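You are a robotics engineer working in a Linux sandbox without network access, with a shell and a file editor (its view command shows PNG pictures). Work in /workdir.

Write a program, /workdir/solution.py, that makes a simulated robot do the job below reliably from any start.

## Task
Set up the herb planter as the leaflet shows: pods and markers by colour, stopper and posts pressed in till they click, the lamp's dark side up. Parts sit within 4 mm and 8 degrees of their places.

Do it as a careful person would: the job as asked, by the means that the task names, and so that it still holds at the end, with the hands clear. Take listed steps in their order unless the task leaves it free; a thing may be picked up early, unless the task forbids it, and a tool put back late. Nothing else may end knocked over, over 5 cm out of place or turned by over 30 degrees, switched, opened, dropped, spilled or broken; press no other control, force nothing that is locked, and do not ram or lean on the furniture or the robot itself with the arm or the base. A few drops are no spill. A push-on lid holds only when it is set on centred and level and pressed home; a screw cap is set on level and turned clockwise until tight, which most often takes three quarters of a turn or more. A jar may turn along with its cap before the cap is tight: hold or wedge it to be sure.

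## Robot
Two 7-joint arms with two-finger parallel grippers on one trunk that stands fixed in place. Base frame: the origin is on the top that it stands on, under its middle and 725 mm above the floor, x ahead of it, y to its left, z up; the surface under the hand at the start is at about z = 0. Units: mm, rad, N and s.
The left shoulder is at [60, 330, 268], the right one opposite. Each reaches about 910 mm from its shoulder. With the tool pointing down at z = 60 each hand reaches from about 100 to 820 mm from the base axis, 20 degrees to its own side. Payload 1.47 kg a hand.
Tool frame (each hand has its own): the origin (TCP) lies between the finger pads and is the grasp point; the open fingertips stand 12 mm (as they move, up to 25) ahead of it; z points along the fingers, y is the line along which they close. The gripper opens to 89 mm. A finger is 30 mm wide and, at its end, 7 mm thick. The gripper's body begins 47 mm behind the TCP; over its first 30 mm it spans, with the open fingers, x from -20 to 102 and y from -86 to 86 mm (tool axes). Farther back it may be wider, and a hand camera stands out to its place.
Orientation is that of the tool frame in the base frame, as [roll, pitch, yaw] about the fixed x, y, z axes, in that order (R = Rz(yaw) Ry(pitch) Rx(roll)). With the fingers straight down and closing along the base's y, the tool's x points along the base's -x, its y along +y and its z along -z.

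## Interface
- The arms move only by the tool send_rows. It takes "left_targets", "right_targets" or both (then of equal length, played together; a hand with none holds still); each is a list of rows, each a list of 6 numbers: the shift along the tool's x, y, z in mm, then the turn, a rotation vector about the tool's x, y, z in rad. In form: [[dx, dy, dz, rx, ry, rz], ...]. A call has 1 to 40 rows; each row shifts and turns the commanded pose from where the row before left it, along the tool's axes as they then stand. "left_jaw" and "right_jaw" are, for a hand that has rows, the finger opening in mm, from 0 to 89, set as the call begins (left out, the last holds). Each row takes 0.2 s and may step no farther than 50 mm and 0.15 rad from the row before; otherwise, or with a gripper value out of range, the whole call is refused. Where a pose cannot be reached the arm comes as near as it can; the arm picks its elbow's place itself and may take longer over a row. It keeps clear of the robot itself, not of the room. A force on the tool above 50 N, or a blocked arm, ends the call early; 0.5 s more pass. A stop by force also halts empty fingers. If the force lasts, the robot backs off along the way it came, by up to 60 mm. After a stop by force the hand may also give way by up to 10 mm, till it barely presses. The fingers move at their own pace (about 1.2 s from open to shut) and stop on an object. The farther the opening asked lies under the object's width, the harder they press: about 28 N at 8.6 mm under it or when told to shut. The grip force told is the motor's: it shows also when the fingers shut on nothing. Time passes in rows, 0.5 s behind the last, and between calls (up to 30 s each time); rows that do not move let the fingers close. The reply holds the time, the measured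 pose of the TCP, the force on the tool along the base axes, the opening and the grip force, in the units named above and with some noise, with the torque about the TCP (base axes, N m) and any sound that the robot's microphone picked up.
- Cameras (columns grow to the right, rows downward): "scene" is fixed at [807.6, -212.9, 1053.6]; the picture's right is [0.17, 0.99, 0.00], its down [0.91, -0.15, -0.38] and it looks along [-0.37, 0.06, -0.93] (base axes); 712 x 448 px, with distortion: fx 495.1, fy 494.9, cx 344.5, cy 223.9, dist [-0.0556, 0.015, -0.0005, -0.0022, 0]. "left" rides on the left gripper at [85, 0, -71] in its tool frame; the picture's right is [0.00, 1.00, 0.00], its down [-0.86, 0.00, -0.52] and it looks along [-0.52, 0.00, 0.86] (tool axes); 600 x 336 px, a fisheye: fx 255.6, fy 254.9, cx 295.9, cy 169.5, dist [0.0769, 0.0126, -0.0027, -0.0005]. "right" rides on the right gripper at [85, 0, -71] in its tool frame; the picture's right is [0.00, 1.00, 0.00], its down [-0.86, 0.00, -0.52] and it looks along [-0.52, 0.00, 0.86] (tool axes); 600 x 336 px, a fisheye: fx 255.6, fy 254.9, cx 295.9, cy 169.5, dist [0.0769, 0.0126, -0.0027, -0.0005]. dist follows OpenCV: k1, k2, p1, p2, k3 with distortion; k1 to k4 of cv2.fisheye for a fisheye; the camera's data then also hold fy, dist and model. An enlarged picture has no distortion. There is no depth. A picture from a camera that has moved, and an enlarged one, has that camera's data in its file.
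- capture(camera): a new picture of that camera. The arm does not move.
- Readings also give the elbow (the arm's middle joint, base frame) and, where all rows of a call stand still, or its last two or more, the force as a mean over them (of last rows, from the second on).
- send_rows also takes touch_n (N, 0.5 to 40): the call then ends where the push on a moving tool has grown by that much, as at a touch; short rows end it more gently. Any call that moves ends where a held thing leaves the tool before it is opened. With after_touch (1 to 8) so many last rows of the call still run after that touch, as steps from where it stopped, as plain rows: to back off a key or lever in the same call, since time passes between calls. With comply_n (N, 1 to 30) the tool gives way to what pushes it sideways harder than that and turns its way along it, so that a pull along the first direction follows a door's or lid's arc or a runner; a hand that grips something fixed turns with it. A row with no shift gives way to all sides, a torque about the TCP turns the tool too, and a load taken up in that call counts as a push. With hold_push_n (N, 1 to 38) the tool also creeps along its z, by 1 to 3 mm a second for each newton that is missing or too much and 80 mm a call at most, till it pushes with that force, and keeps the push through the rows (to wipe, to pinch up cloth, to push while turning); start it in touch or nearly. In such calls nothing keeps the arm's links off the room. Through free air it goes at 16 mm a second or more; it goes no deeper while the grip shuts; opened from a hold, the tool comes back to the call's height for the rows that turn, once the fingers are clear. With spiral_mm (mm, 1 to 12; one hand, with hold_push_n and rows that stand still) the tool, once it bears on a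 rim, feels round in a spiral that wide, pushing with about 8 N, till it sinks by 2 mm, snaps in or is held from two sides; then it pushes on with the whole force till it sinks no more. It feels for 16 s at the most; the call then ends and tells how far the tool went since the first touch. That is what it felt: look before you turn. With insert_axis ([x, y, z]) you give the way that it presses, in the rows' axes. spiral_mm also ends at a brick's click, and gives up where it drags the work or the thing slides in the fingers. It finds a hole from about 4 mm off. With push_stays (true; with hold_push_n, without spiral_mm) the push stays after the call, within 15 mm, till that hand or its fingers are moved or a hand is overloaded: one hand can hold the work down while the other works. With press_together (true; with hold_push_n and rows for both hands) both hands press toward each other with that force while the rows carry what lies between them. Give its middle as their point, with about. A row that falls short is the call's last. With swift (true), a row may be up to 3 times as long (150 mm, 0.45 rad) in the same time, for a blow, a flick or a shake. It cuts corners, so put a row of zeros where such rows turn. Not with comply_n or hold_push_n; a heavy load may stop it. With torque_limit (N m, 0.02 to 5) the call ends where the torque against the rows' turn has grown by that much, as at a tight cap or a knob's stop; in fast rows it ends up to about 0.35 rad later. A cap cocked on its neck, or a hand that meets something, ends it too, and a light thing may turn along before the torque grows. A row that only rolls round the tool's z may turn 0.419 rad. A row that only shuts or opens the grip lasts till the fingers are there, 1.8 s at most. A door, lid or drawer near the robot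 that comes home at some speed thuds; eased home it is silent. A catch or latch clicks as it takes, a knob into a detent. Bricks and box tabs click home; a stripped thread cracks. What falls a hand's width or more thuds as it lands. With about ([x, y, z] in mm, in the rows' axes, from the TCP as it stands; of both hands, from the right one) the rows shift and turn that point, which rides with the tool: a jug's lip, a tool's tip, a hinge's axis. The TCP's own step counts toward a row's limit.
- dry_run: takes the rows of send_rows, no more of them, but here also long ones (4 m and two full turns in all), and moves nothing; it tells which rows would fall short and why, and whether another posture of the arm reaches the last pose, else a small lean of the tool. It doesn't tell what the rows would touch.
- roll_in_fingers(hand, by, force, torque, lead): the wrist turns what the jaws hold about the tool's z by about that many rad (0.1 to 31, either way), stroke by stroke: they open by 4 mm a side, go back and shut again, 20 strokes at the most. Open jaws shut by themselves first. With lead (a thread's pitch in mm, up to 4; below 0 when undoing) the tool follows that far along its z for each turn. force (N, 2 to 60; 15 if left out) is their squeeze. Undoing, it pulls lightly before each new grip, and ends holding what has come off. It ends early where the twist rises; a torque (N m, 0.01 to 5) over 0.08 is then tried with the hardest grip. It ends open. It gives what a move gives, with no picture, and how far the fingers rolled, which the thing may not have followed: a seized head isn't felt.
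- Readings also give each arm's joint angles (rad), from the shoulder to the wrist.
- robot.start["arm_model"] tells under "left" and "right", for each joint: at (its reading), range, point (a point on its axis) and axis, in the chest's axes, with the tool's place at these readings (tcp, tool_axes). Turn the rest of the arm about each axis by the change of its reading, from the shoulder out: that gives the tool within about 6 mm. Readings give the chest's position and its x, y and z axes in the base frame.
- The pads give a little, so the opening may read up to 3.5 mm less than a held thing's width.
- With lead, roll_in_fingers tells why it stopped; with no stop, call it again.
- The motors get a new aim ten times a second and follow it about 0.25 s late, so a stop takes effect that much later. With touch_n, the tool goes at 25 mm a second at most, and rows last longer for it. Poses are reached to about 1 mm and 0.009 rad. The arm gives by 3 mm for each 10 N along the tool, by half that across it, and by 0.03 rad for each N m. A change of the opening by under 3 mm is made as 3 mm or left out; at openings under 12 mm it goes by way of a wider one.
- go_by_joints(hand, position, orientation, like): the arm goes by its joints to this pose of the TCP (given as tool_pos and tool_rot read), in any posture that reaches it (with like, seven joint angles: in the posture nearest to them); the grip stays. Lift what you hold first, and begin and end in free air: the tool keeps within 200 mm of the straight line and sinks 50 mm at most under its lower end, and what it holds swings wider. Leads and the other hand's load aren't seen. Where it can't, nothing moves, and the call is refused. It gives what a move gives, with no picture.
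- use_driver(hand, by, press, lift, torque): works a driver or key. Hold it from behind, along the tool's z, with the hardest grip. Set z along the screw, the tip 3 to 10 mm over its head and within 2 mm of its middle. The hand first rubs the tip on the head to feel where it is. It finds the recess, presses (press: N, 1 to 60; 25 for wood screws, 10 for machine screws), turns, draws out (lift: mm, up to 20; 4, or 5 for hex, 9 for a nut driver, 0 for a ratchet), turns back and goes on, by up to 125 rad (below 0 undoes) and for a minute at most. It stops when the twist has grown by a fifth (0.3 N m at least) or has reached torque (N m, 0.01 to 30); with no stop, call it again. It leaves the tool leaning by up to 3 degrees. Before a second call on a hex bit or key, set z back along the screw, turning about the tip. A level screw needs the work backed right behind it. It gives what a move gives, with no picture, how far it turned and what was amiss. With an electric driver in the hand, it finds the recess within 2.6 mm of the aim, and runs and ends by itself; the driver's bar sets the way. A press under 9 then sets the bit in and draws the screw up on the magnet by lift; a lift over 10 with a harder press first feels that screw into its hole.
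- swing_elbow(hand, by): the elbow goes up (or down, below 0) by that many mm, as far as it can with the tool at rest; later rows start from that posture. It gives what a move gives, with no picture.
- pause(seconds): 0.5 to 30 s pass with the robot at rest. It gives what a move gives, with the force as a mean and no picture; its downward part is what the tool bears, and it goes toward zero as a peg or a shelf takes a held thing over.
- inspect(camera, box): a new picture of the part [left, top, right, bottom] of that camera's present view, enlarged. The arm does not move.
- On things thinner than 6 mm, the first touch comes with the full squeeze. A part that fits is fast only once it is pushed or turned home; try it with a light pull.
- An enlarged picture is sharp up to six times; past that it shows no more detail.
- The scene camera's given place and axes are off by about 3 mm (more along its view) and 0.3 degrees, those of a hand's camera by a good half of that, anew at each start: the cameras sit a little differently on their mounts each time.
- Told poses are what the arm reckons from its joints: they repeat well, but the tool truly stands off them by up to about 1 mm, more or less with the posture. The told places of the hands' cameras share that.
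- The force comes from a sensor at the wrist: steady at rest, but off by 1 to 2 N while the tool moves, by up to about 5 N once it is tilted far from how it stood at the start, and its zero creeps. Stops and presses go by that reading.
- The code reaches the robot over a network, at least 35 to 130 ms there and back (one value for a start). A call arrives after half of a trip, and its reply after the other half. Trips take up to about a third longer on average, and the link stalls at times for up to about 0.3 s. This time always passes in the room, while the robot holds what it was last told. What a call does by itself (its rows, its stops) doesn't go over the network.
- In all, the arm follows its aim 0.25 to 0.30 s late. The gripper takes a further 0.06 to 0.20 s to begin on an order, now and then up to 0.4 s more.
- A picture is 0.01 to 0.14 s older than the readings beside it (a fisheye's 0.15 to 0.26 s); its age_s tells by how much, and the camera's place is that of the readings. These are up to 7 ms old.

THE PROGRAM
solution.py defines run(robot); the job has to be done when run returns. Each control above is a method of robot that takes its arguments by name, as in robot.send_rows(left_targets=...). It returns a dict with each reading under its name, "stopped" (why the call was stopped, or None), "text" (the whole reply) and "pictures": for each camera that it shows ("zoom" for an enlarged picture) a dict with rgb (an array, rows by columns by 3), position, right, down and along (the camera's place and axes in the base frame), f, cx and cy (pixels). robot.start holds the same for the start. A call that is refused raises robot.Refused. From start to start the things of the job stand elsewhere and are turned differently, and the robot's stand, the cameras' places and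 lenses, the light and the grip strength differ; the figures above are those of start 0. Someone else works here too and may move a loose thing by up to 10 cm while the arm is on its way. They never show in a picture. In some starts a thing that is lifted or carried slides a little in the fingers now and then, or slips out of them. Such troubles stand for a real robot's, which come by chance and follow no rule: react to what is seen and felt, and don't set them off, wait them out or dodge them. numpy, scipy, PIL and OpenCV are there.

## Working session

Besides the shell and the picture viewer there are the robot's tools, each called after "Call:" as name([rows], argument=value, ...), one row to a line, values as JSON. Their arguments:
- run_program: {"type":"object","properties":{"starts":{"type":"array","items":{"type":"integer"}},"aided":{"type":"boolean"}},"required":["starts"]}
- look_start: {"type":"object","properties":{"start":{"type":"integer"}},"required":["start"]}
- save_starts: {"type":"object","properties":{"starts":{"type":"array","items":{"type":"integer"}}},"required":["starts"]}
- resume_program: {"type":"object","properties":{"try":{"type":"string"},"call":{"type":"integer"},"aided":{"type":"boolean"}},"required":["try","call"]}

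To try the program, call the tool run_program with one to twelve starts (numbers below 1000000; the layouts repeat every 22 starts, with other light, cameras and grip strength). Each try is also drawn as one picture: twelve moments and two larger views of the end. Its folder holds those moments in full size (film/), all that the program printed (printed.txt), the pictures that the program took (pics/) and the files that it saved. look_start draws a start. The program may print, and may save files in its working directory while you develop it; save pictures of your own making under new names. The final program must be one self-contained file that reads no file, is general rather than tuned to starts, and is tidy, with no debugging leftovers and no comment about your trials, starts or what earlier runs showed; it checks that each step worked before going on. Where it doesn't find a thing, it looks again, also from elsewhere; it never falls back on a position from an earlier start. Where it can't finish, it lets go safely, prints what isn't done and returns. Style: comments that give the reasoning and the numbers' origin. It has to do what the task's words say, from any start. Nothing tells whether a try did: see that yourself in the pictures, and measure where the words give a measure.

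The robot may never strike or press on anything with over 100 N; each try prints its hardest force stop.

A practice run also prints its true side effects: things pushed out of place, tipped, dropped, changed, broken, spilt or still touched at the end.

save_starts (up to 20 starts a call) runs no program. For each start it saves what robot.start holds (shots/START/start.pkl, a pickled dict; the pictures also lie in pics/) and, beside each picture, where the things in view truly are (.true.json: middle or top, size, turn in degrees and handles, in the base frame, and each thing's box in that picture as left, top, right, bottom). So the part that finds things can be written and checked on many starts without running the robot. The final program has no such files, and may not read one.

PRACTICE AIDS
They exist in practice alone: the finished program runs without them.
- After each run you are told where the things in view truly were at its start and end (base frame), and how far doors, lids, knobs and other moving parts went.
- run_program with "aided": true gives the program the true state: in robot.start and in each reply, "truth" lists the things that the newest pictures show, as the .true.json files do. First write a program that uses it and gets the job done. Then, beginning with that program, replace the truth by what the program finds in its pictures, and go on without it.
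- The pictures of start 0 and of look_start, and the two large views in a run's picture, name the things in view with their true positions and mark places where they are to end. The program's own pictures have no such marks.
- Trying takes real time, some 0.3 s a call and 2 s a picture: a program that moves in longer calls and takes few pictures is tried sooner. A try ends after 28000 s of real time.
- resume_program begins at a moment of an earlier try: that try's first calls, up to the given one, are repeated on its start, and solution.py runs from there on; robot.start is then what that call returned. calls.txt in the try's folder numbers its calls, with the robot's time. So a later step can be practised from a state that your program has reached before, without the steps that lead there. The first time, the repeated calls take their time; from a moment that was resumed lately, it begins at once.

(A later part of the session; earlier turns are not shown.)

Call:
run_program(starts=[154,155,156,157,158,160,161,163,164,168,172,173], aided=true)

```text
start 154: the program ran to its end; ended at 772 s after 601 calls; force stops 0; side effects: none; picture: runs/027_start154/film.png
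truly, at the start (base frame, mm): herb planter middle [481.0, -156.0, 42.0], turned 135.0 degrees; seed basket middle [692.0, -337.0, 34.0], turned 168.0 degrees; green seed pod middle [622.0, -363.0, 36.0], turned 163.0 degrees; seedling dome middle [474.0, 12.0, 31.0], turned 73.0 degrees; green herb marker middle [174.0, -38.0, 52.0], turned 135.0 degrees; seed basket middle [666.0, -527.0, 21.0], turned 48.0 degrees; purple seed pod middle [286.0, -36.0, 36.0], turned 103.0 degrees; seedling dome middle [306.0, 127.0, 31.0], turned 134.0 degrees; purple herb marker middle [262.0, 49.0, 52.0], turned 135.0 degrees; seed basket middle [544.0, -424.0, 34.0], turned 135.0 degrees; red seed pod middle [658.0, -216.0, 36.0], turned 73.0 degrees; seedling dome middle [374.0, 80.0, 31.0], turned -28.0 degrees; red herb marker middle [218.0, 6.0, 52.0], turned 135.0 degrees; grow lamp middle [396.0, -240.0, 59.0], turned 135.0 degrees; filler stopper middle [230.0, -53.0, 22.0], turned 135.0 degrees; lamp post middle [502.0, -389.0, 79.0], turned 135.0 degrees
truly, at the end (base frame, mm): herb planter middle [481.0, -155.0, 42.0], turned 135.0 degrees; seed basket middle [540.0, -196.0, 62.0], turned 180.0 degrees; green seed pod middle [541.0, -196.0, 68.0], turned -179.0 degrees; seedling dome middle [539.0, -196.0, 91.0], turned 27.0 degrees; green herb marker middle [483.0, -201.0, 80.0], turned -45.0 degrees; seed basket middle [441.0, -97.0, 62.0], turned -115.0 degrees; purple seed pod middle [491.0, -148.0, 68.0], turned 110.0 degrees; seedling dome middle [489.0, -146.0, 91.0], turned 22.0 degrees; purple herb marker middle [434.0, -152.0, 80.0], turned -45.0 degrees; seed basket middle [490.0, -147.0, 62.0], turned -160.0 degrees; red seed pod middle [441.0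, -96.0, 68.0], turned 90.0 degrees; seedling dome middle [440.0, -97.0, 91.0], turned -100.0 degrees; red herb marker middle [386.0, -102.0, 80.0], turned -45.0 degrees; grow lamp middle [465.0, -170.0, 167.0], turned 135.0 degrees; filler stopper middle [587.0, -230.0, 74.0], turned 178.0 degrees; lamp post middle [560.0, -266.0, 107.0], turned 144.0 degrees
The planter is set up.

start 155: the program ran to its end; ended at 696 s after 550 calls; force stops 0; side effects: none; picture: runs/027_start155/film.png
truly, at the start (base frame, mm): herb planter middle [547.0, -136.0, 42.0], turned 133.0 degrees; seed basket middle [755.0, -375.0, 34.0], turned 146.0 degrees; green seed pod middle [657.0, -355.0, 36.0], turned 133.0 degrees; seedling dome middle [417.0, 23.0, 31.0], turned 133.0 degrees; green herb marker middle [243.0, -10.0, 52.0], turned 133.0 degrees; seed basket middle [704.0, -528.0, 22.0], turned 56.0 degrees; purple seed pod middle [340.0, -70.0, 36.0], turned 49.0 degrees; seedling dome middle [548.0, -1.0, 31.0], turned 86.0 degrees; purple herb marker middle [333.0, 75.0, 52.0], turned 133.0 degrees; seed basket middle [739.0, -246.0, 34.0], turned 121.0 degrees; red seed pod middle [715.0, -322.0, 36.0], turned 32.0 degrees; seedling dome middle [690.0, -96.0, 27.0], turned -97.0 degrees; red herb marker middle [288.0, 32.0, 52.0], turned 133.0 degrees; grow lamp middle [459.0, -219.0, 59.0], turned 133.0 degrees; filler stopper middle [299.0, -27.0, 22.0], turned 133.0 degrees; lamp post middle [561.0, -370.0, 79.0], turned 133.0 degrees
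truly, at the end (base frame, mm): herb planter middle [547.0, -136.0, 42.0], turned 133.0 degrees; seed basket middle [508.0, -77.0, 62.0], turned -152.0 degrees; green seed pod middle [605.0, -179.0, 68.0], turned 147.0 degrees; seedling dome middle [603.0, -179.0, 91.0], turned 28.0 degrees; green herb marker middle [549.0, -183.0, 80.0], turned -47.0 degrees; seed basket middle [604.0, -179.0, 62.0], turned 83.0 degrees; purple seed pod middle [555.0, -129.0, 68.0], turned 13.0 degrees; seedling dome middle [556.0, -128.0, 91.0], turned 36.0 degrees; purple herb marker middle [501.0, -130.0, 80.0], turned -47.0 degrees; seed basket middle [555.0, -128.0, 62.0], turned 165.0 degrees; red seed pod middle [508.0, -77.0, 68.0], turned 42.0 degrees; seedling dome middle [507.0, -77.0, 91.0], turned -145.0 degrees; red herb marker middle [453.0, -81.0, 80.0], turned -47.0 degrees; grow lamp middle [530.0, -152.0, 167.0], turned 133.0 degrees; filler stopper middle [650.0, -214.0, 74.0], turned 179.0 degrees; lamp post middle [623.0, -249.0, 107.0], turned 154.0 degrees
The planter is set up.

start 156: the program ran to its end; ended at 764 s after 617 calls; force stops 0; side effects: none; picture: runs/027_start156/film.png
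truly, at the start (base frame, mm): herb planter middle [540.0, -54.0, 42.0], turned 88.0 degrees; seed basket middle [548.0, -344.0, 34.0], turned -154.0 degrees; green seed pod middle [464.0, -287.0, 36.0], turned 88.0 degrees; seedling dome middle [600.0, 170.0, 31.0], turned -84.0 degrees; green herb marker middle [415.0, 250.0, 52.0], turned 88.0 degrees; seed basket middle [462.0, -442.0, 22.0], turned -8.0 degrees; purple seed pod middle [492.0, 135.0, 36.0], turned -16.0 degrees; seedling dome middle [625.0, 279.0, 31.0], turned -134.0 degrees; purple herb marker middle [538.0, 247.0, 52.0], turned 88.0 degrees; seed basket middle [306.0, -320.0, 21.0], turned -85.0 degrees; red seed pod middle [559.0, -240.0, 36.0], turned -114.0 degrees; seedling dome middle [631.0, -53.0, 31.0], turned -24.0 degrees; red herb marker middle [476.0, 248.0, 52.0], turned 88.0 degrees; grow lamp middle [420.0, -50.0, 59.0], turned 88.0 degrees; filler stopper middle [442.0, 199.0, 22.0], turned 88.0 degrees; lamp post middle [386.0, -229.0, 79.0], turned 88.0 degrees
truly, at the end (base frame, mm): herb planter middle [540.0, -54.0, 42.0], turned 88.0 degrees; seed basket middle [552.0, -124.0, 62.0], turned -128.0 degrees; green seed pod middle [552.0, -124.0, 68.0], turned 107.0 degrees; seedling dome middle [554.0, 17.0, 91.0], turned -133.0 degrees; green herb marker middle [509.0, -87.0, 80.0], turned 88.0 degrees; seed basket middle [553.0, -53.0, 62.0], turned 52.0 degrees; purple seed pod middle [554.0, -54.0, 68.0], turned -96.0 degrees; seedling dome middle [553.0, -53.0, 91.0], turned 178.0 degrees; purple herb marker middle [511.0, -18.0, 80.0], turned 88.0 degrees; seed basket middle [555.0, 16.0, 62.0], turned 101.0 degrees; red seed pod middle [556.0, 17.0, 68.0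], turned -175.0 degrees; seedling dome middle [551.0, -124.0, 91.0], turned -46.0 degrees; red herb marker middle [512.0, 52.0, 80.0], turned 89.0 degrees; grow lamp middle [519.0, -52.0, 167.0], turned 89.0 degrees; filler stopper middle [559.0, -182.0, 74.0], turned 108.0 degrees; lamp post middle [515.0, -187.0, 107.0], turned 105.0 degrees
Setback: the fingers met something beside the basket.
The planter is set up.

start 157: the program ran to its end; ended at 748 s after 577 calls; force stops 0; side effects: none; picture: runs/027_start157/film.png
truly, at the start (base frame, mm): herb planter middle [501.0, -34.0, 42.0], turned 92.0 degrees; seed basket middle [405.0, -424.0, 22.0], turned 168.0 degrees; green seed pod middle [459.0, -266.0, 36.0], turned 89.0 degrees; seedling dome middle [343.0, -70.0, 28.0], turned -13.0 degrees; green herb marker middle [406.0, 270.0, 52.0], turned 89.0 degrees; seed basket middle [484.0, -428.0, 22.0], turned -20.0 degrees; purple seed pod middle [446.0, 166.0, 36.0], turned 61.0 degrees; seedling dome middle [541.0, 189.0, 31.0], turned -23.0 degrees; purple herb marker middle [530.0, 268.0, 52.0], turned 89.0 degrees; seed basket middle [349.0, -284.0, 34.0], turned 68.0 degrees; red seed pod middle [619.0, -201.0, 36.0], turned 42.0 degrees; seedling dome middle [629.0, 25.0, 31.0], turned 153.0 degrees; red herb marker middle [468.0, 269.0, 52.0], turned 89.0 degrees; grow lamp middle [414.0, -30.0, 59.0], turned 89.0 degrees; filler stopper middle [434.0, 220.0, 22.0], turned 89.0 degrees; lamp post middle [380.0, -209.0, 79.0], turned 89.0 degrees
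truly, at the end (base frame, mm): herb planter middle [501.0, -34.0, 42.0], turned 92.0 degrees; seed basket middle [517.0, -103.0, 62.0], turned -136.0 degrees; green seed pod middle [518.0, -103.0, 68.0], turned 113.0 degrees; seedling dome middle [513.0, -34.0, 91.0], turned 82.0 degrees; green herb marker middle [472.0, -70.0, 80.0], turned 92.0 degrees; seed basket middle [514.0, -33.0, 62.0], turned 4.0 degrees; purple seed pod middle [515.0, -33.0, 68.0], turned -69.0 degrees; seedling dome middle [512.0, 37.0, 91.0], turned -36.0 degrees; purple herb marker middle [469.0, 1.0, 80.0], turned 92.0 degrees; seed basket middle [511.0, 36.0, 62.0], turned 46.0 degrees; red seed pod middle [512.0, 36.0, 68.0], turned 76.0 degrees; seedling dome middle [516.0, -104.0, 91.0], turned 176.0 degrees; red herb marker middle [468.0, 70.0, 80.0], turned 92.0 degrees; grow lamp middle [479.0, -34.0, 167.0], turned 92.0 degrees; filler stopper middle [528.0, -161.0, 74.0], turned 128.0 degrees; lamp post middle [475.0, 99.0, 107.0], turned -144.0 degrees
Setback: the red pod is not between the fingers.
The planter is set up.

start 158: the program ran to its end; ended at 696 s after 571 calls; force stops 0; side effects: none; picture: runs/027_start158/film.png
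truly, at the start (base frame, mm): herb planter middle [536.0, -43.0, 42.0], turned 89.0 degrees; seed basket middle [505.0, -429.0, 22.0], turned -135.0 degrees; green seed pod middle [463.0, -277.0, 36.0], turned 89.0 degrees; seedling dome middle [366.0, 9.0, 31.0], turned 62.0 degrees; green herb marker middle [407.0, 259.0, 52.0], turned 89.0 degrees; seed basket middle [427.0, -424.0, 22.0], turned -84.0 degrees; purple seed pod middle [469.0, 158.0, 36.0], turned 89.0 degrees; seedling dome middle [629.0, 31.0, 31.0], turned -27.0 degrees; purple herb marker middle [530.0, 257.0, 52.0], turned 89.0 degrees; seed basket middle [388.0, -276.0, 34.0], turned 89.0 degrees; red seed pod middle [517.0, -290.0, 36.0], turned 83.0 degrees; seedling dome middle [634.0, 193.0, 31.0], turned 160.0 degrees; red herb marker middle [469.0, 258.0, 52.0], turned 89.0 degrees; grow lamp middle [416.0, -41.0, 59.0], turned 89.0 degrees; filler stopper middle [435.0, 209.0, 22.0], turned 89.0 degrees; lamp post middle [384.0, -221.0, 79.0], turned 89.0 degrees
truly, at the end (base frame, mm): herb planter middle [533.0, -43.0, 42.0], turned 89.0 degrees; seed basket middle [545.0, -43.0, 62.0], turned -96.0 degrees; green seed pod middle [544.0, -113.0, 68.0], turned 92.0 degrees; seedling dome middle [545.0, -43.0, 91.0], turned 119.0 degrees; green herb marker middle [501.0, -76.0, 80.0], turned 89.0 degrees; seed basket middle [543.0, -113.0, 62.0], turned -62.0 degrees; purple seed pod middle [546.0, -44.0, 68.0], turned 117.0 degrees; seedling dome middle [543.0, -113.0, 91.0], turned 7.0 degrees; purple herb marker middle [504.0, -8.0, 80.0], turned 89.0 degrees; seed basket middle [547.0, 27.0, 62.0], turned 42.0 degrees; red seed pod middle [548.0, 26.0, 68.0], turned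 123.0 degrees; seedling dome middle [547.0, 26.0, 91.0], turned 112.0 degrees; red herb marker middle [505.0, 63.0, 80.0], turned 88.0 degrees; grow lamp middle [511.0, -42.0, 167.0], turned 89.0 degrees; filler stopper middle [551.0, -172.0, 74.0], turned 105.0 degrees; lamp post middle [507.0, -176.0, 107.0], turned 63.0 degrees
The planter is set up.

start 160: the program ran to its end; ended at 394 s after 328 calls; force stops 0; side effects: none; picture: runs/027_start160/film.png
truly, at the start (base frame, mm): herb planter middle [552.0, -156.0, 42.0], turned 135.0 degrees; seed basket middle [779.0, -313.0, 34.0], turned -91.0 degrees; green seed pod middle [668.0, -371.0, 36.0], turned 135.0 degrees; seedling dome middle [511.0, 20.0, 31.0], turned -61.0 degrees; green herb marker middle [245.0, -38.0, 52.0], turned 135.0 degrees; seed basket middle [815.0, -412.0, 22.0], turned 166.0 degrees; purple seed pod middle [352.0, -27.0, 36.0], turned 87.0 degrees; seedling dome middle [453.0, 111.0, 31.0], turned -17.0 degrees; purple herb marker middle [332.0, 49.0, 52.0], turned 135.0 degrees; seed basket middle [439.0, -292.0, 34.0], turned -142.0 degrees; red seed pod middle [686.0, -304.0, 36.0], turned 135.0 degrees; seedling dome middle [658.0, -101.0, 31.0], turned 137.0 degrees; red herb marker middle [288.0, 6.0, 52.0], turned 135.0 degrees; grow lamp middle [467.0, -240.0, 59.0], turned 135.0 degrees; filler stopper middle [301.0, -53.0, 22.0], turned 135.0 degrees; lamp post middle [573.0, -389.0, 79.0], turned 135.0 degrees
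truly, at the end (base frame, mm): herb planter middle [552.0, -156.0, 42.0], turned 135.0 degrees; seed basket middle [561.0, -147.0, 62.0], turned -60.0 degrees; green seed pod middle [668.0, -371.0, 36.0], turned 135.0 degrees; seedling dome middle [511.0, 20.0, 31.0], turned -61.0 degrees; green herb marker middle [245.0, -38.0, 52.0], turned 135.0 degrees; seed basket middle [902.0, -427.0, 22.0], turned 73.0 degrees; purple seed pod middle [352.0, -27.0, 36.0], turned 87.0 degrees; seedling dome middle [453.0, 111.0, 31.0], turned -17.0 degrees; purple herb marker middle [332.0, 49.0, 52.0], turned 135.0 degrees; seed basket middle [609.0, -196.0, 62.0], turned 174.0 degrees; red seed pod middle [686.0, -304.0, 36.0], turned 135.0 degrees; seedling dome middle [658.0, -101.0, 31.0], turned 137.0 degrees; red herb marker middle [288.0, 6.0, 52.0], turned 135.0 degrees; grow lamp middle [467.0, -240.0, 59.0], turned 135.0 degrees; filler stopper middle [301.0, -53.0, 22.0], turned 135.0 degrees; lamp post middle [573.0, -389.0, 79.0], turned 135.0 degrees
Setback: the right hand was stopped on its way.
Setback: the basket cannot be taken from where it was found.
Setback: the basket cannot be taken from where it was found.
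Setback: the basket cannot be taken from where it was found.
Setback: the basket cannot be taken from where it was found.
Setback: the basket cannot be taken from where it was found.
Setback: the basket cannot be taken from where it was found.
Setback: the basket cannot be taken from where it was found.
Setback: the basket cannot be taken from where it was found.
Not done: basket, green pod, purple pod, red pod, dome, dome, dome, green marker, purple marker, red marker, stopper, post, post, lamp.

start 161: the program ran to its end; ended at 613 s after 625 calls; force stops 0; side effects: herb marker chilli is still touched; picture: runs/027_start161/film.png
truly, at the start (base frame, mm): herb planter middle [533.0, -32.0, 42.0], turned 90.0 degrees; seed basket middle [572.0, -349.0, 34.0], turned -68.0 degrees; green seed pod middle [452.0, -262.0, 36.0], turned 46.0 degrees; seedling dome middle [650.0, -18.0, 31.0], turned -129.0 degrees; green herb marker middle [396.0, 267.0, 52.0], turned 90.0 degrees; seed basket middle [427.0, -435.0, 22.0], turned 111.0 degrees; purple seed pod middle [461.0, 168.0, 36.0], turned 90.0 degrees; seedling dome middle [539.0, 166.0, 31.0], turned -17.0 degrees; purple herb marker middle [520.0, 268.0, 52.0], turned 90.0 degrees; seed basket middle [389.0, -268.0, 34.0], turned 90.0 degrees; red seed pod middle [583.0, -218.0, 36.0], turned -62.0 degrees; seedling dome middle [662.0, 68.0, 28.0], turned -162.0 degrees; red herb marker middle [458.0, 267.0, 52.0], turned 90.0 degrees; grow lamp middle [413.0, -33.0, 59.0], turned 90.0 degrees; filler stopper middle [426.0, 217.0, 22.0], turned 90.0 degrees; lamp post middle [384.0, -213.0, 79.0], turned 90.0 degrees
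truly, at the end (base frame, mm): herb planter middle [533.0, -32.0, 42.0], turned 90.0 degrees; seed basket middle [546.0, -102.0, 62.0], turned -40.0 degrees; green seed pod middle [547.0, -101.0, 68.0], turned 47.0 degrees; seedling dome middle [545.0, -102.0, 91.0], turned -105.0 degrees; green herb marker middle [503.0, -67.0, 80.0], turned 90.0 degrees; seed basket middle [545.0, -32.0, 62.0], turned 171.0 degrees; purple seed pod middle [546.0, -32.0, 68.0], turned 86.0 degrees; seedling dome middle [544.0, -32.0, 91.0], turned 3.0 degrees; purple herb marker middle [502.0, 2.0, 80.0], turned 90.0 degrees; seed basket middle [545.0, 39.0, 62.0], turned 74.0 degrees; red seed pod middle [545.0, 39.0, 68.0], turned -82.0 degrees; seedling dome middle [544.0, 38.0, 91.0], turned 136.0 degrees; red herb marker middle [407.0, 568.0, 358.0], turned 107.0 degrees; grow lamp middle [413.0, -33.0, 59.0], turned 90.0 degrees; filler stopper middle [426.0, 217.0, 22.0], turned 90.0 degrees; lamp post middle [384.0, -213.0, 79.0], turned 90.0 degrees
Setback: the red marker did not come up.
Setback: the left hand was stopped on its way.
Setback: no way to put the red marker down.
Setback: no way to put the red marker down.
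Setback: no way to put the red marker down.
Setback: no way to put the red marker down.
Setback: no way to put the red marker down.
Setback: no way to put the red marker down.
Setback: no way to put the red marker down.
Setback: no way to put the red marker down.
Setback: no way to put the red marker down.
Setback: no way to put the red marker down.
Setback: no way to put the red marker down.
Setback: no way to put the red marker down.
Setback: no way to put the red marker down.
Setback: no way to put the red marker down.
Setback: no way to put the red marker down.
Setback: no way to put the red marker down.
Not done: red marker, stopper, post, post, lamp.

start 163: the program ran to its end; ended at 370 s after 310 calls; force stops 0; side effects: none; picture: runs/027_start163/film.png
truly, at the start (base frame, mm): herb planter middle [552.0, -156.0, 42.0], turned 135.0 degrees; seed basket middle [676.0, -563.0, 22.0], turned 147.0 degrees; green seed pod middle [668.0, -371.0, 36.0], turned 135.0 degrees; seedling dome middle [589.0, -8.0, 27.0], turned -147.0 degrees; green herb marker middle [245.0, -38.0, 52.0], turned 135.0 degrees; seed basket middle [768.0, -366.0, 34.0], turned -158.0 degrees; purple seed pod middle [361.0, -64.0, 36.0], turned 135.0 degrees; seedling dome middle [649.0, -65.0, 27.0], turned -57.0 degrees; purple herb marker middle [332.0, 49.0, 52.0], turned 135.0 degrees; seed basket middle [377.0, -301.0, 22.0], turned 135.0 degrees; red seed pod middle [704.0, -332.0, 36.0], turned 121.0 degrees; seedling dome middle [409.0, 100.0, 31.0], turned 174.0 degrees; red herb marker middle [288.0, 6.0, 52.0], turned 135.0 degrees; grow lamp middle [467.0, -240.0, 59.0], turned 135.0 degrees; filler stopper middle [301.0, -53.0, 22.0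], turned 135.0 degrees; lamp post middle [573.0, -389.0, 79.0], turned 135.0 degrees
truly, at the end (base frame, mm): herb planter middle [552.0, -156.0, 42.0], turned 135.0 degrees; seed basket middle [609.0, -196.0, 62.0], turned 179.0 degrees; green seed pod middle [668.0, -371.0, 36.0], turned 135.0 degrees; seedling dome middle [589.0, -8.0, 27.0], turned -147.0 degrees; green herb marker middle [245.0, -38.0, 52.0], turned 135.0 degrees; seed basket middle [560.0, -146.0, 62.0], turned -121.0 degrees; purple seed pod middle [361.0, -64.0, 36.0], turned 135.0 degrees; seedling dome middle [649.0, -65.0, 27.0], turned -57.0 degrees; purple herb marker middle [332.0, 49.0, 52.0], turned 135.0 degrees; seed basket middle [217.0, -179.0, 22.0], turned -120.0 degrees; red seed pod middle [704.0, -332.0, 36.0], turned 121.0 degrees; seedling dome middle [409.0, 100.0, 31.0], turned 174.0 degrees; red herb marker middle [288.0, 6.0, 52.0], turned 135.0 degrees; grow lamp middle [467.0, -240.0, 59.0], turned 135.0 degrees; filler stopper middle [301.0, -53.0, 22.0], turned 135.0 degrees; lamp post middle [573.0, -389.0, 79.0], turned 135.0 degrees
Setback: no free path for the left hand.
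Setback: no free path for the left hand.
Setback: no free path for the left hand.
Setback: no free path for the left hand.
Setback: no free path for the left hand.
Setback: no free path for the left hand.
Setback: no free path for the left hand.
Setback: no free path for the left hand.
Setback: no free path for the left hand.
Not done: basket, green pod, purple pod, red pod, dome, dome, dome, green marker, purple marker, red marker, stopper, post, post, lamp.

start 164: the program ran to its end; ended at 713 s after 574 calls; force stops 0; side effects: none; picture: runs/027_start164/film.png
truly, at the start (base frame, mm): herb planter middle [535.0, 12.0, 42.0], turned 89.0 degrees; seed basket middle [488.0, -322.0, 34.0], turned 129.0 degrees; green seed pod middle [460.0, -221.0, 36.0], turned 89.0 degrees; seedling dome middle [658.0, 304.0, 31.0], turned 55.0 degrees; green herb marker middle [409.0, 316.0, 52.0], turned 89.0 degrees; seed basket middle [335.0, -373.0, 22.0], turned 166.0 degrees; purple seed pod middle [484.0, 201.0, 36.0], turned 87.0 degrees; seedling dome middle [649.0, 78.0, 31.0], turned -75.0 degrees; purple herb marker middle [533.0, 313.0, 52.0], turned 89.0 degrees; seed basket middle [626.0, -124.0, 34.0], turned -102.0 degrees; red seed pod middle [563.0, -197.0, 36.0], turned 26.0 degrees; seedling dome middle [611.0, 218.0, 31.0], turned -90.0 degrees; red herb marker middle [471.0, 314.0, 52.0], turned 89.0 degrees; grow lamp middle [416.0, 15.0, 59.0], turned 89.0 degrees; filler stopper middle [437.0, 265.0, 22.0], turned 89.0 degrees; lamp post middle [381.0, -164.0, 79.0], turned 89.0 degrees
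truly, at the end (base frame, mm): herb planter middle [536.0, 12.0, 42.0], turned 89.0 degrees; seed basket middle [546.0, -58.0, 62.0], turned 162.0 degrees; green seed pod middle [547.0, -59.0, 68.0], turned 116.0 degrees; seedling dome middle [548.0, 12.0, 91.0], turned -11.0 degrees; green herb marker middle [504.0, -22.0, 80.0], turned 89.0 degrees; seed basket middle [550.0, 82.0, 62.0], turned -30.0 degrees; purple seed pod middle [549.0, 12.0, 68.0], turned 110.0 degrees; seedling dome middle [551.0, 82.0, 91.0], turned -94.0 degrees; purple herb marker middle [505.0, 47.0, 80.0], turned 88.0 degrees; seed basket middle [548.0, 12.0, 62.0], turned -83.0 degrees; red seed pod middle [550.0, 82.0, 68.0], turned 40.0 degrees; seedling dome middle [545.0, -58.0, 91.0], turned -145.0 degrees; red herb marker middle [508.0, 118.0, 80.0], turned 88.0 degrees; grow lamp middle [514.0, 13.0, 167.0], turned 89.0 degrees; filler stopper middle [554.0, -116.0, 74.0], turned 127.0 degrees; lamp post middle [517.0, 147.0, 107.0], turned -152.0 degrees
The planter is set up.

start 168: the program ran to its end; ended at 872 s after 654 calls; force stops 0; side effects: none; picture: runs/027_start168/film.png
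truly, at the start (base frame, mm): herb planter middle [530.0, -150.0, 42.0], turned 90.0 degrees; seed basket middle [462.0, -511.0, 28.0], turned -146.0 degrees; green seed pod middle [460.0, -385.0, 36.0], turned 90.0 degrees; seedling dome middle [660.0, 194.0, 25.0], turned 90.0 degrees; green herb marker middle [396.0, 150.0, 52.0], turned 90.0 degrees; seed basket middle [344.0, -512.0, 27.0], turned 146.0 degrees; purple seed pod middle [480.0, 42.0, 36.0], turned 68.0 degrees; seedling dome middle [636.0, 28.0, 31.0], turned -64.0 degrees; purple herb marker middle [520.0, 150.0, 52.0], turned 90.0 degrees; seed basket middle [405.0, -392.0, 34.0], turned 97.0 degrees; red seed pod middle [588.0, -388.0, 36.0], turned -79.0 degrees; seedling dome middle [667.0, -165.0, 26.0], turned 26.0 degrees; red herb marker middle [458.0, 150.0, 52.0], turned 90.0 degrees; grow lamp middle [410.0, -150.0, 59.0], turned 90.0 degrees; filler stopper middle [425.0, 100.0, 22.0], turned 90.0 degrees; lamp post middle [380.0, -330.0, 79.0], turned 90.0 degrees
truly, at the end (base frame, mm): herb planter middle [530.0, -150.0, 42.0], turned 90.0 degrees; seed basket middle [543.0, -220.0, 62.0], turned -72.0 degrees; green seed pod middle [544.0, -219.0, 68.0], turned 84.0 degrees; seedling dome middle [542.0, -150.0, 91.0], turned 1.0 degrees; green herb marker middle [501.0, -184.0, 80.0], turned 90.0 degrees; seed basket middle [543.0, -80.0, 62.0], turned -33.0 degrees; purple seed pod middle [543.0, -150.0, 68.0], turned 15.0 degrees; seedling dome middle [543.0, -220.0, 91.0], turned -56.0 degrees; purple herb marker middle [501.0, -114.0, 80.0], turned 90.0 degrees; seed basket middle [543.0, -149.0, 62.0], turned 59.0 degrees; red seed pod middle [543.0, -79.0, 68.0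], turned -48.0 degrees; seedling dome middle [542.0, -81.0, 91.0], turned 82.0 degrees; red herb marker middle [501.0, -44.0, 80.0], turned 90.0 degrees; grow lamp middle [508.0, -149.0, 167.0], turned 90.0 degrees; filler stopper middle [552.0, -278.0, 74.0], turned -31.0 degrees; lamp post middle [508.0, -16.0, 107.0], turned 139.0 degrees
Setback: the right hand was stopped on its way.
The planter is set up.

start 172: the program ran to its end; ended at 800 s after 633 calls; force stops 0; side effects: none; picture: runs/027_start172/film.png
truly, at the start (base frame, mm): herb planter middle [540.0, 235.0, 42.0], turned 178.0 degrees; seed basket middle [832.0, 176.0, 34.0], turned -14.0 degrees; green seed pod middle [772.0, 156.0, 36.0], turned 178.0 degrees; seedling dome middle [479.0, 63.0, 31.0], turned -91.0 degrees; green herb marker middle [235.0, 114.0, 52.0], turned 178.0 degrees; seed basket middle [908.0, 227.0, 22.0], turned -26.0 degrees; purple seed pod middle [355.0, 153.0, 36.0], turned 75.0 degrees; seedling dome middle [217.0, 334.0, 31.0], turned 17.0 degrees; purple herb marker middle [240.0, 238.0, 52.0], turned 178.0 degrees; seed basket middle [567.0, 3.0, 22.0], turned 1.0 degrees; red seed pod middle [760.0, 265.0, 36.0], turned -139.0 degrees; seedling dome middle [533.0, 352.0, 31.0], turned -24.0 degrees; red herb marker middle [237.0, 176.0, 52.0], turned 178.0 degrees; grow lamp middle [535.0, 115.0, 59.0], turned 178.0 degrees; filler stopper middle [286.0, 141.0, 22.0], turned 178.0 degrees; lamp post middle [714.0, 78.0, 79.0], turned 178.0 degrees
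truly, at the end (base frame, mm): herb planter middle [540.0, 235.0, 42.0], turned 178.0 degrees; seed basket middle [611.0, 245.0, 62.0], turned -32.0 degrees; green seed pod middle [611.0, 247.0, 68.0], turned 155.0 degrees; seedling dome middle [540.0, 248.0, 91.0], turned -19.0 degrees; green herb marker middle [575.0, 203.0, 80.0], turned -2.0 degrees; seed basket middle [541.0, 248.0, 62.0], turned -32.0 degrees; purple seed pod middle [542.0, 248.0, 68.0], turned 153.0 degrees; seedling dome middle [471.0, 250.0, 91.0], turned -107.0 degrees; purple herb marker middle [505.0, 207.0, 80.0], turned 178.0 degrees; seed basket middle [471.0, 251.0, 62.0], turned 136.0 degrees; red seed pod middle [472.0, 252.0, 68.0], turned -157.0 degrees; seedling dome middle [610.0, 246.0, 91.0], turned -80.0 degrees; red herb marker middle [435.0, 209.0, 80.0], turned 178.0 degrees; grow lamp middle [540.0, 213.0, 167.0], turned 178.0 degrees; filler stopper middle [669.0, 252.0, 74.0], turned -48.0 degrees; lamp post middle [405.0, 219.0, 107.0], turned -69.0 degrees
The planter is set up.

start 173: the program ran to its end; ended at 764 s after 591 calls; force stops 0; side effects: none; picture: runs/027_start173/film.png
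truly, at the start (base frame, mm): herb planter middle [548.0, -138.0, 42.0], turned 88.0 degrees; seed basket middle [461.0, -528.0, 21.0], turned 174.0 degrees; green seed pod middle [475.0, -386.0, 36.0], turned 9.0 degrees; seedling dome middle [571.0, 67.0, 31.0], turned 88.0 degrees; green herb marker middle [426.0, 167.0, 52.0], turned 88.0 degrees; seed basket middle [393.0, -489.0, 28.0], turned 21.0 degrees; purple seed pod middle [503.0, 51.0, 36.0], turned -179.0 degrees; seedling dome middle [629.0, 149.0, 31.0], turned 88.0 degrees; purple herb marker middle [550.0, 162.0, 52.0], turned 88.0 degrees; seed basket middle [366.0, -211.0, 34.0], turned 176.0 degrees; red seed pod middle [582.0, -379.0, 36.0], turned -69.0 degrees; seedling dome middle [662.0, -29.0, 31.0], turned -71.0 degrees; red herb marker middle [488.0, 165.0, 52.0], turned 88.0 degrees; grow lamp middle [428.0, -133.0, 59.0], turned 88.0 degrees; filler stopper middle [453.0, 116.0, 22.0], turned 88.0 degrees; lamp post middle [391.0, -312.0, 79.0], turned 88.0 degrees
truly, at the end (base frame, mm): herb planter middle [548.0, -138.0, 42.0], turned 88.0 degrees; seed basket middle [563.0, -68.0, 62.0], turned -31.0 degrees; green seed pod middle [558.0, -208.0, 68.0], turned 30.0 degrees; seedling dome middle [558.0, -209.0, 91.0], turned 70.0 degrees; green herb marker middle [516.0, -172.0, 80.0], turned 88.0 degrees; seed basket middle [561.0, -137.0, 62.0], turned 109.0 degrees; purple seed pod middle [562.0, -137.0, 68.0], turned -116.0 degrees; seedling dome middle [563.0, -68.0, 91.0], turned 40.0 degrees; purple herb marker middle [519.0, -102.0, 80.0], turned 88.0 degrees; seed basket middle [557.0, -208.0, 62.0], turned 180.0 degrees; red seed pod middle [564.0, -68.0, 68.0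], turned -40.0 degrees; seedling dome middle [560.0, -138.0, 91.0], turned -40.0 degrees; red herb marker middle [523.0, -31.0, 80.0], turned 88.0 degrees; grow lamp middle [526.0, -136.0, 167.0], turned 88.0 degrees; filler stopper middle [565.0, -266.0, 74.0], turned 71.0 degrees; lamp post middle [531.0, -3.0, 107.0], turned 148.0 degrees
The planter is set up.
```

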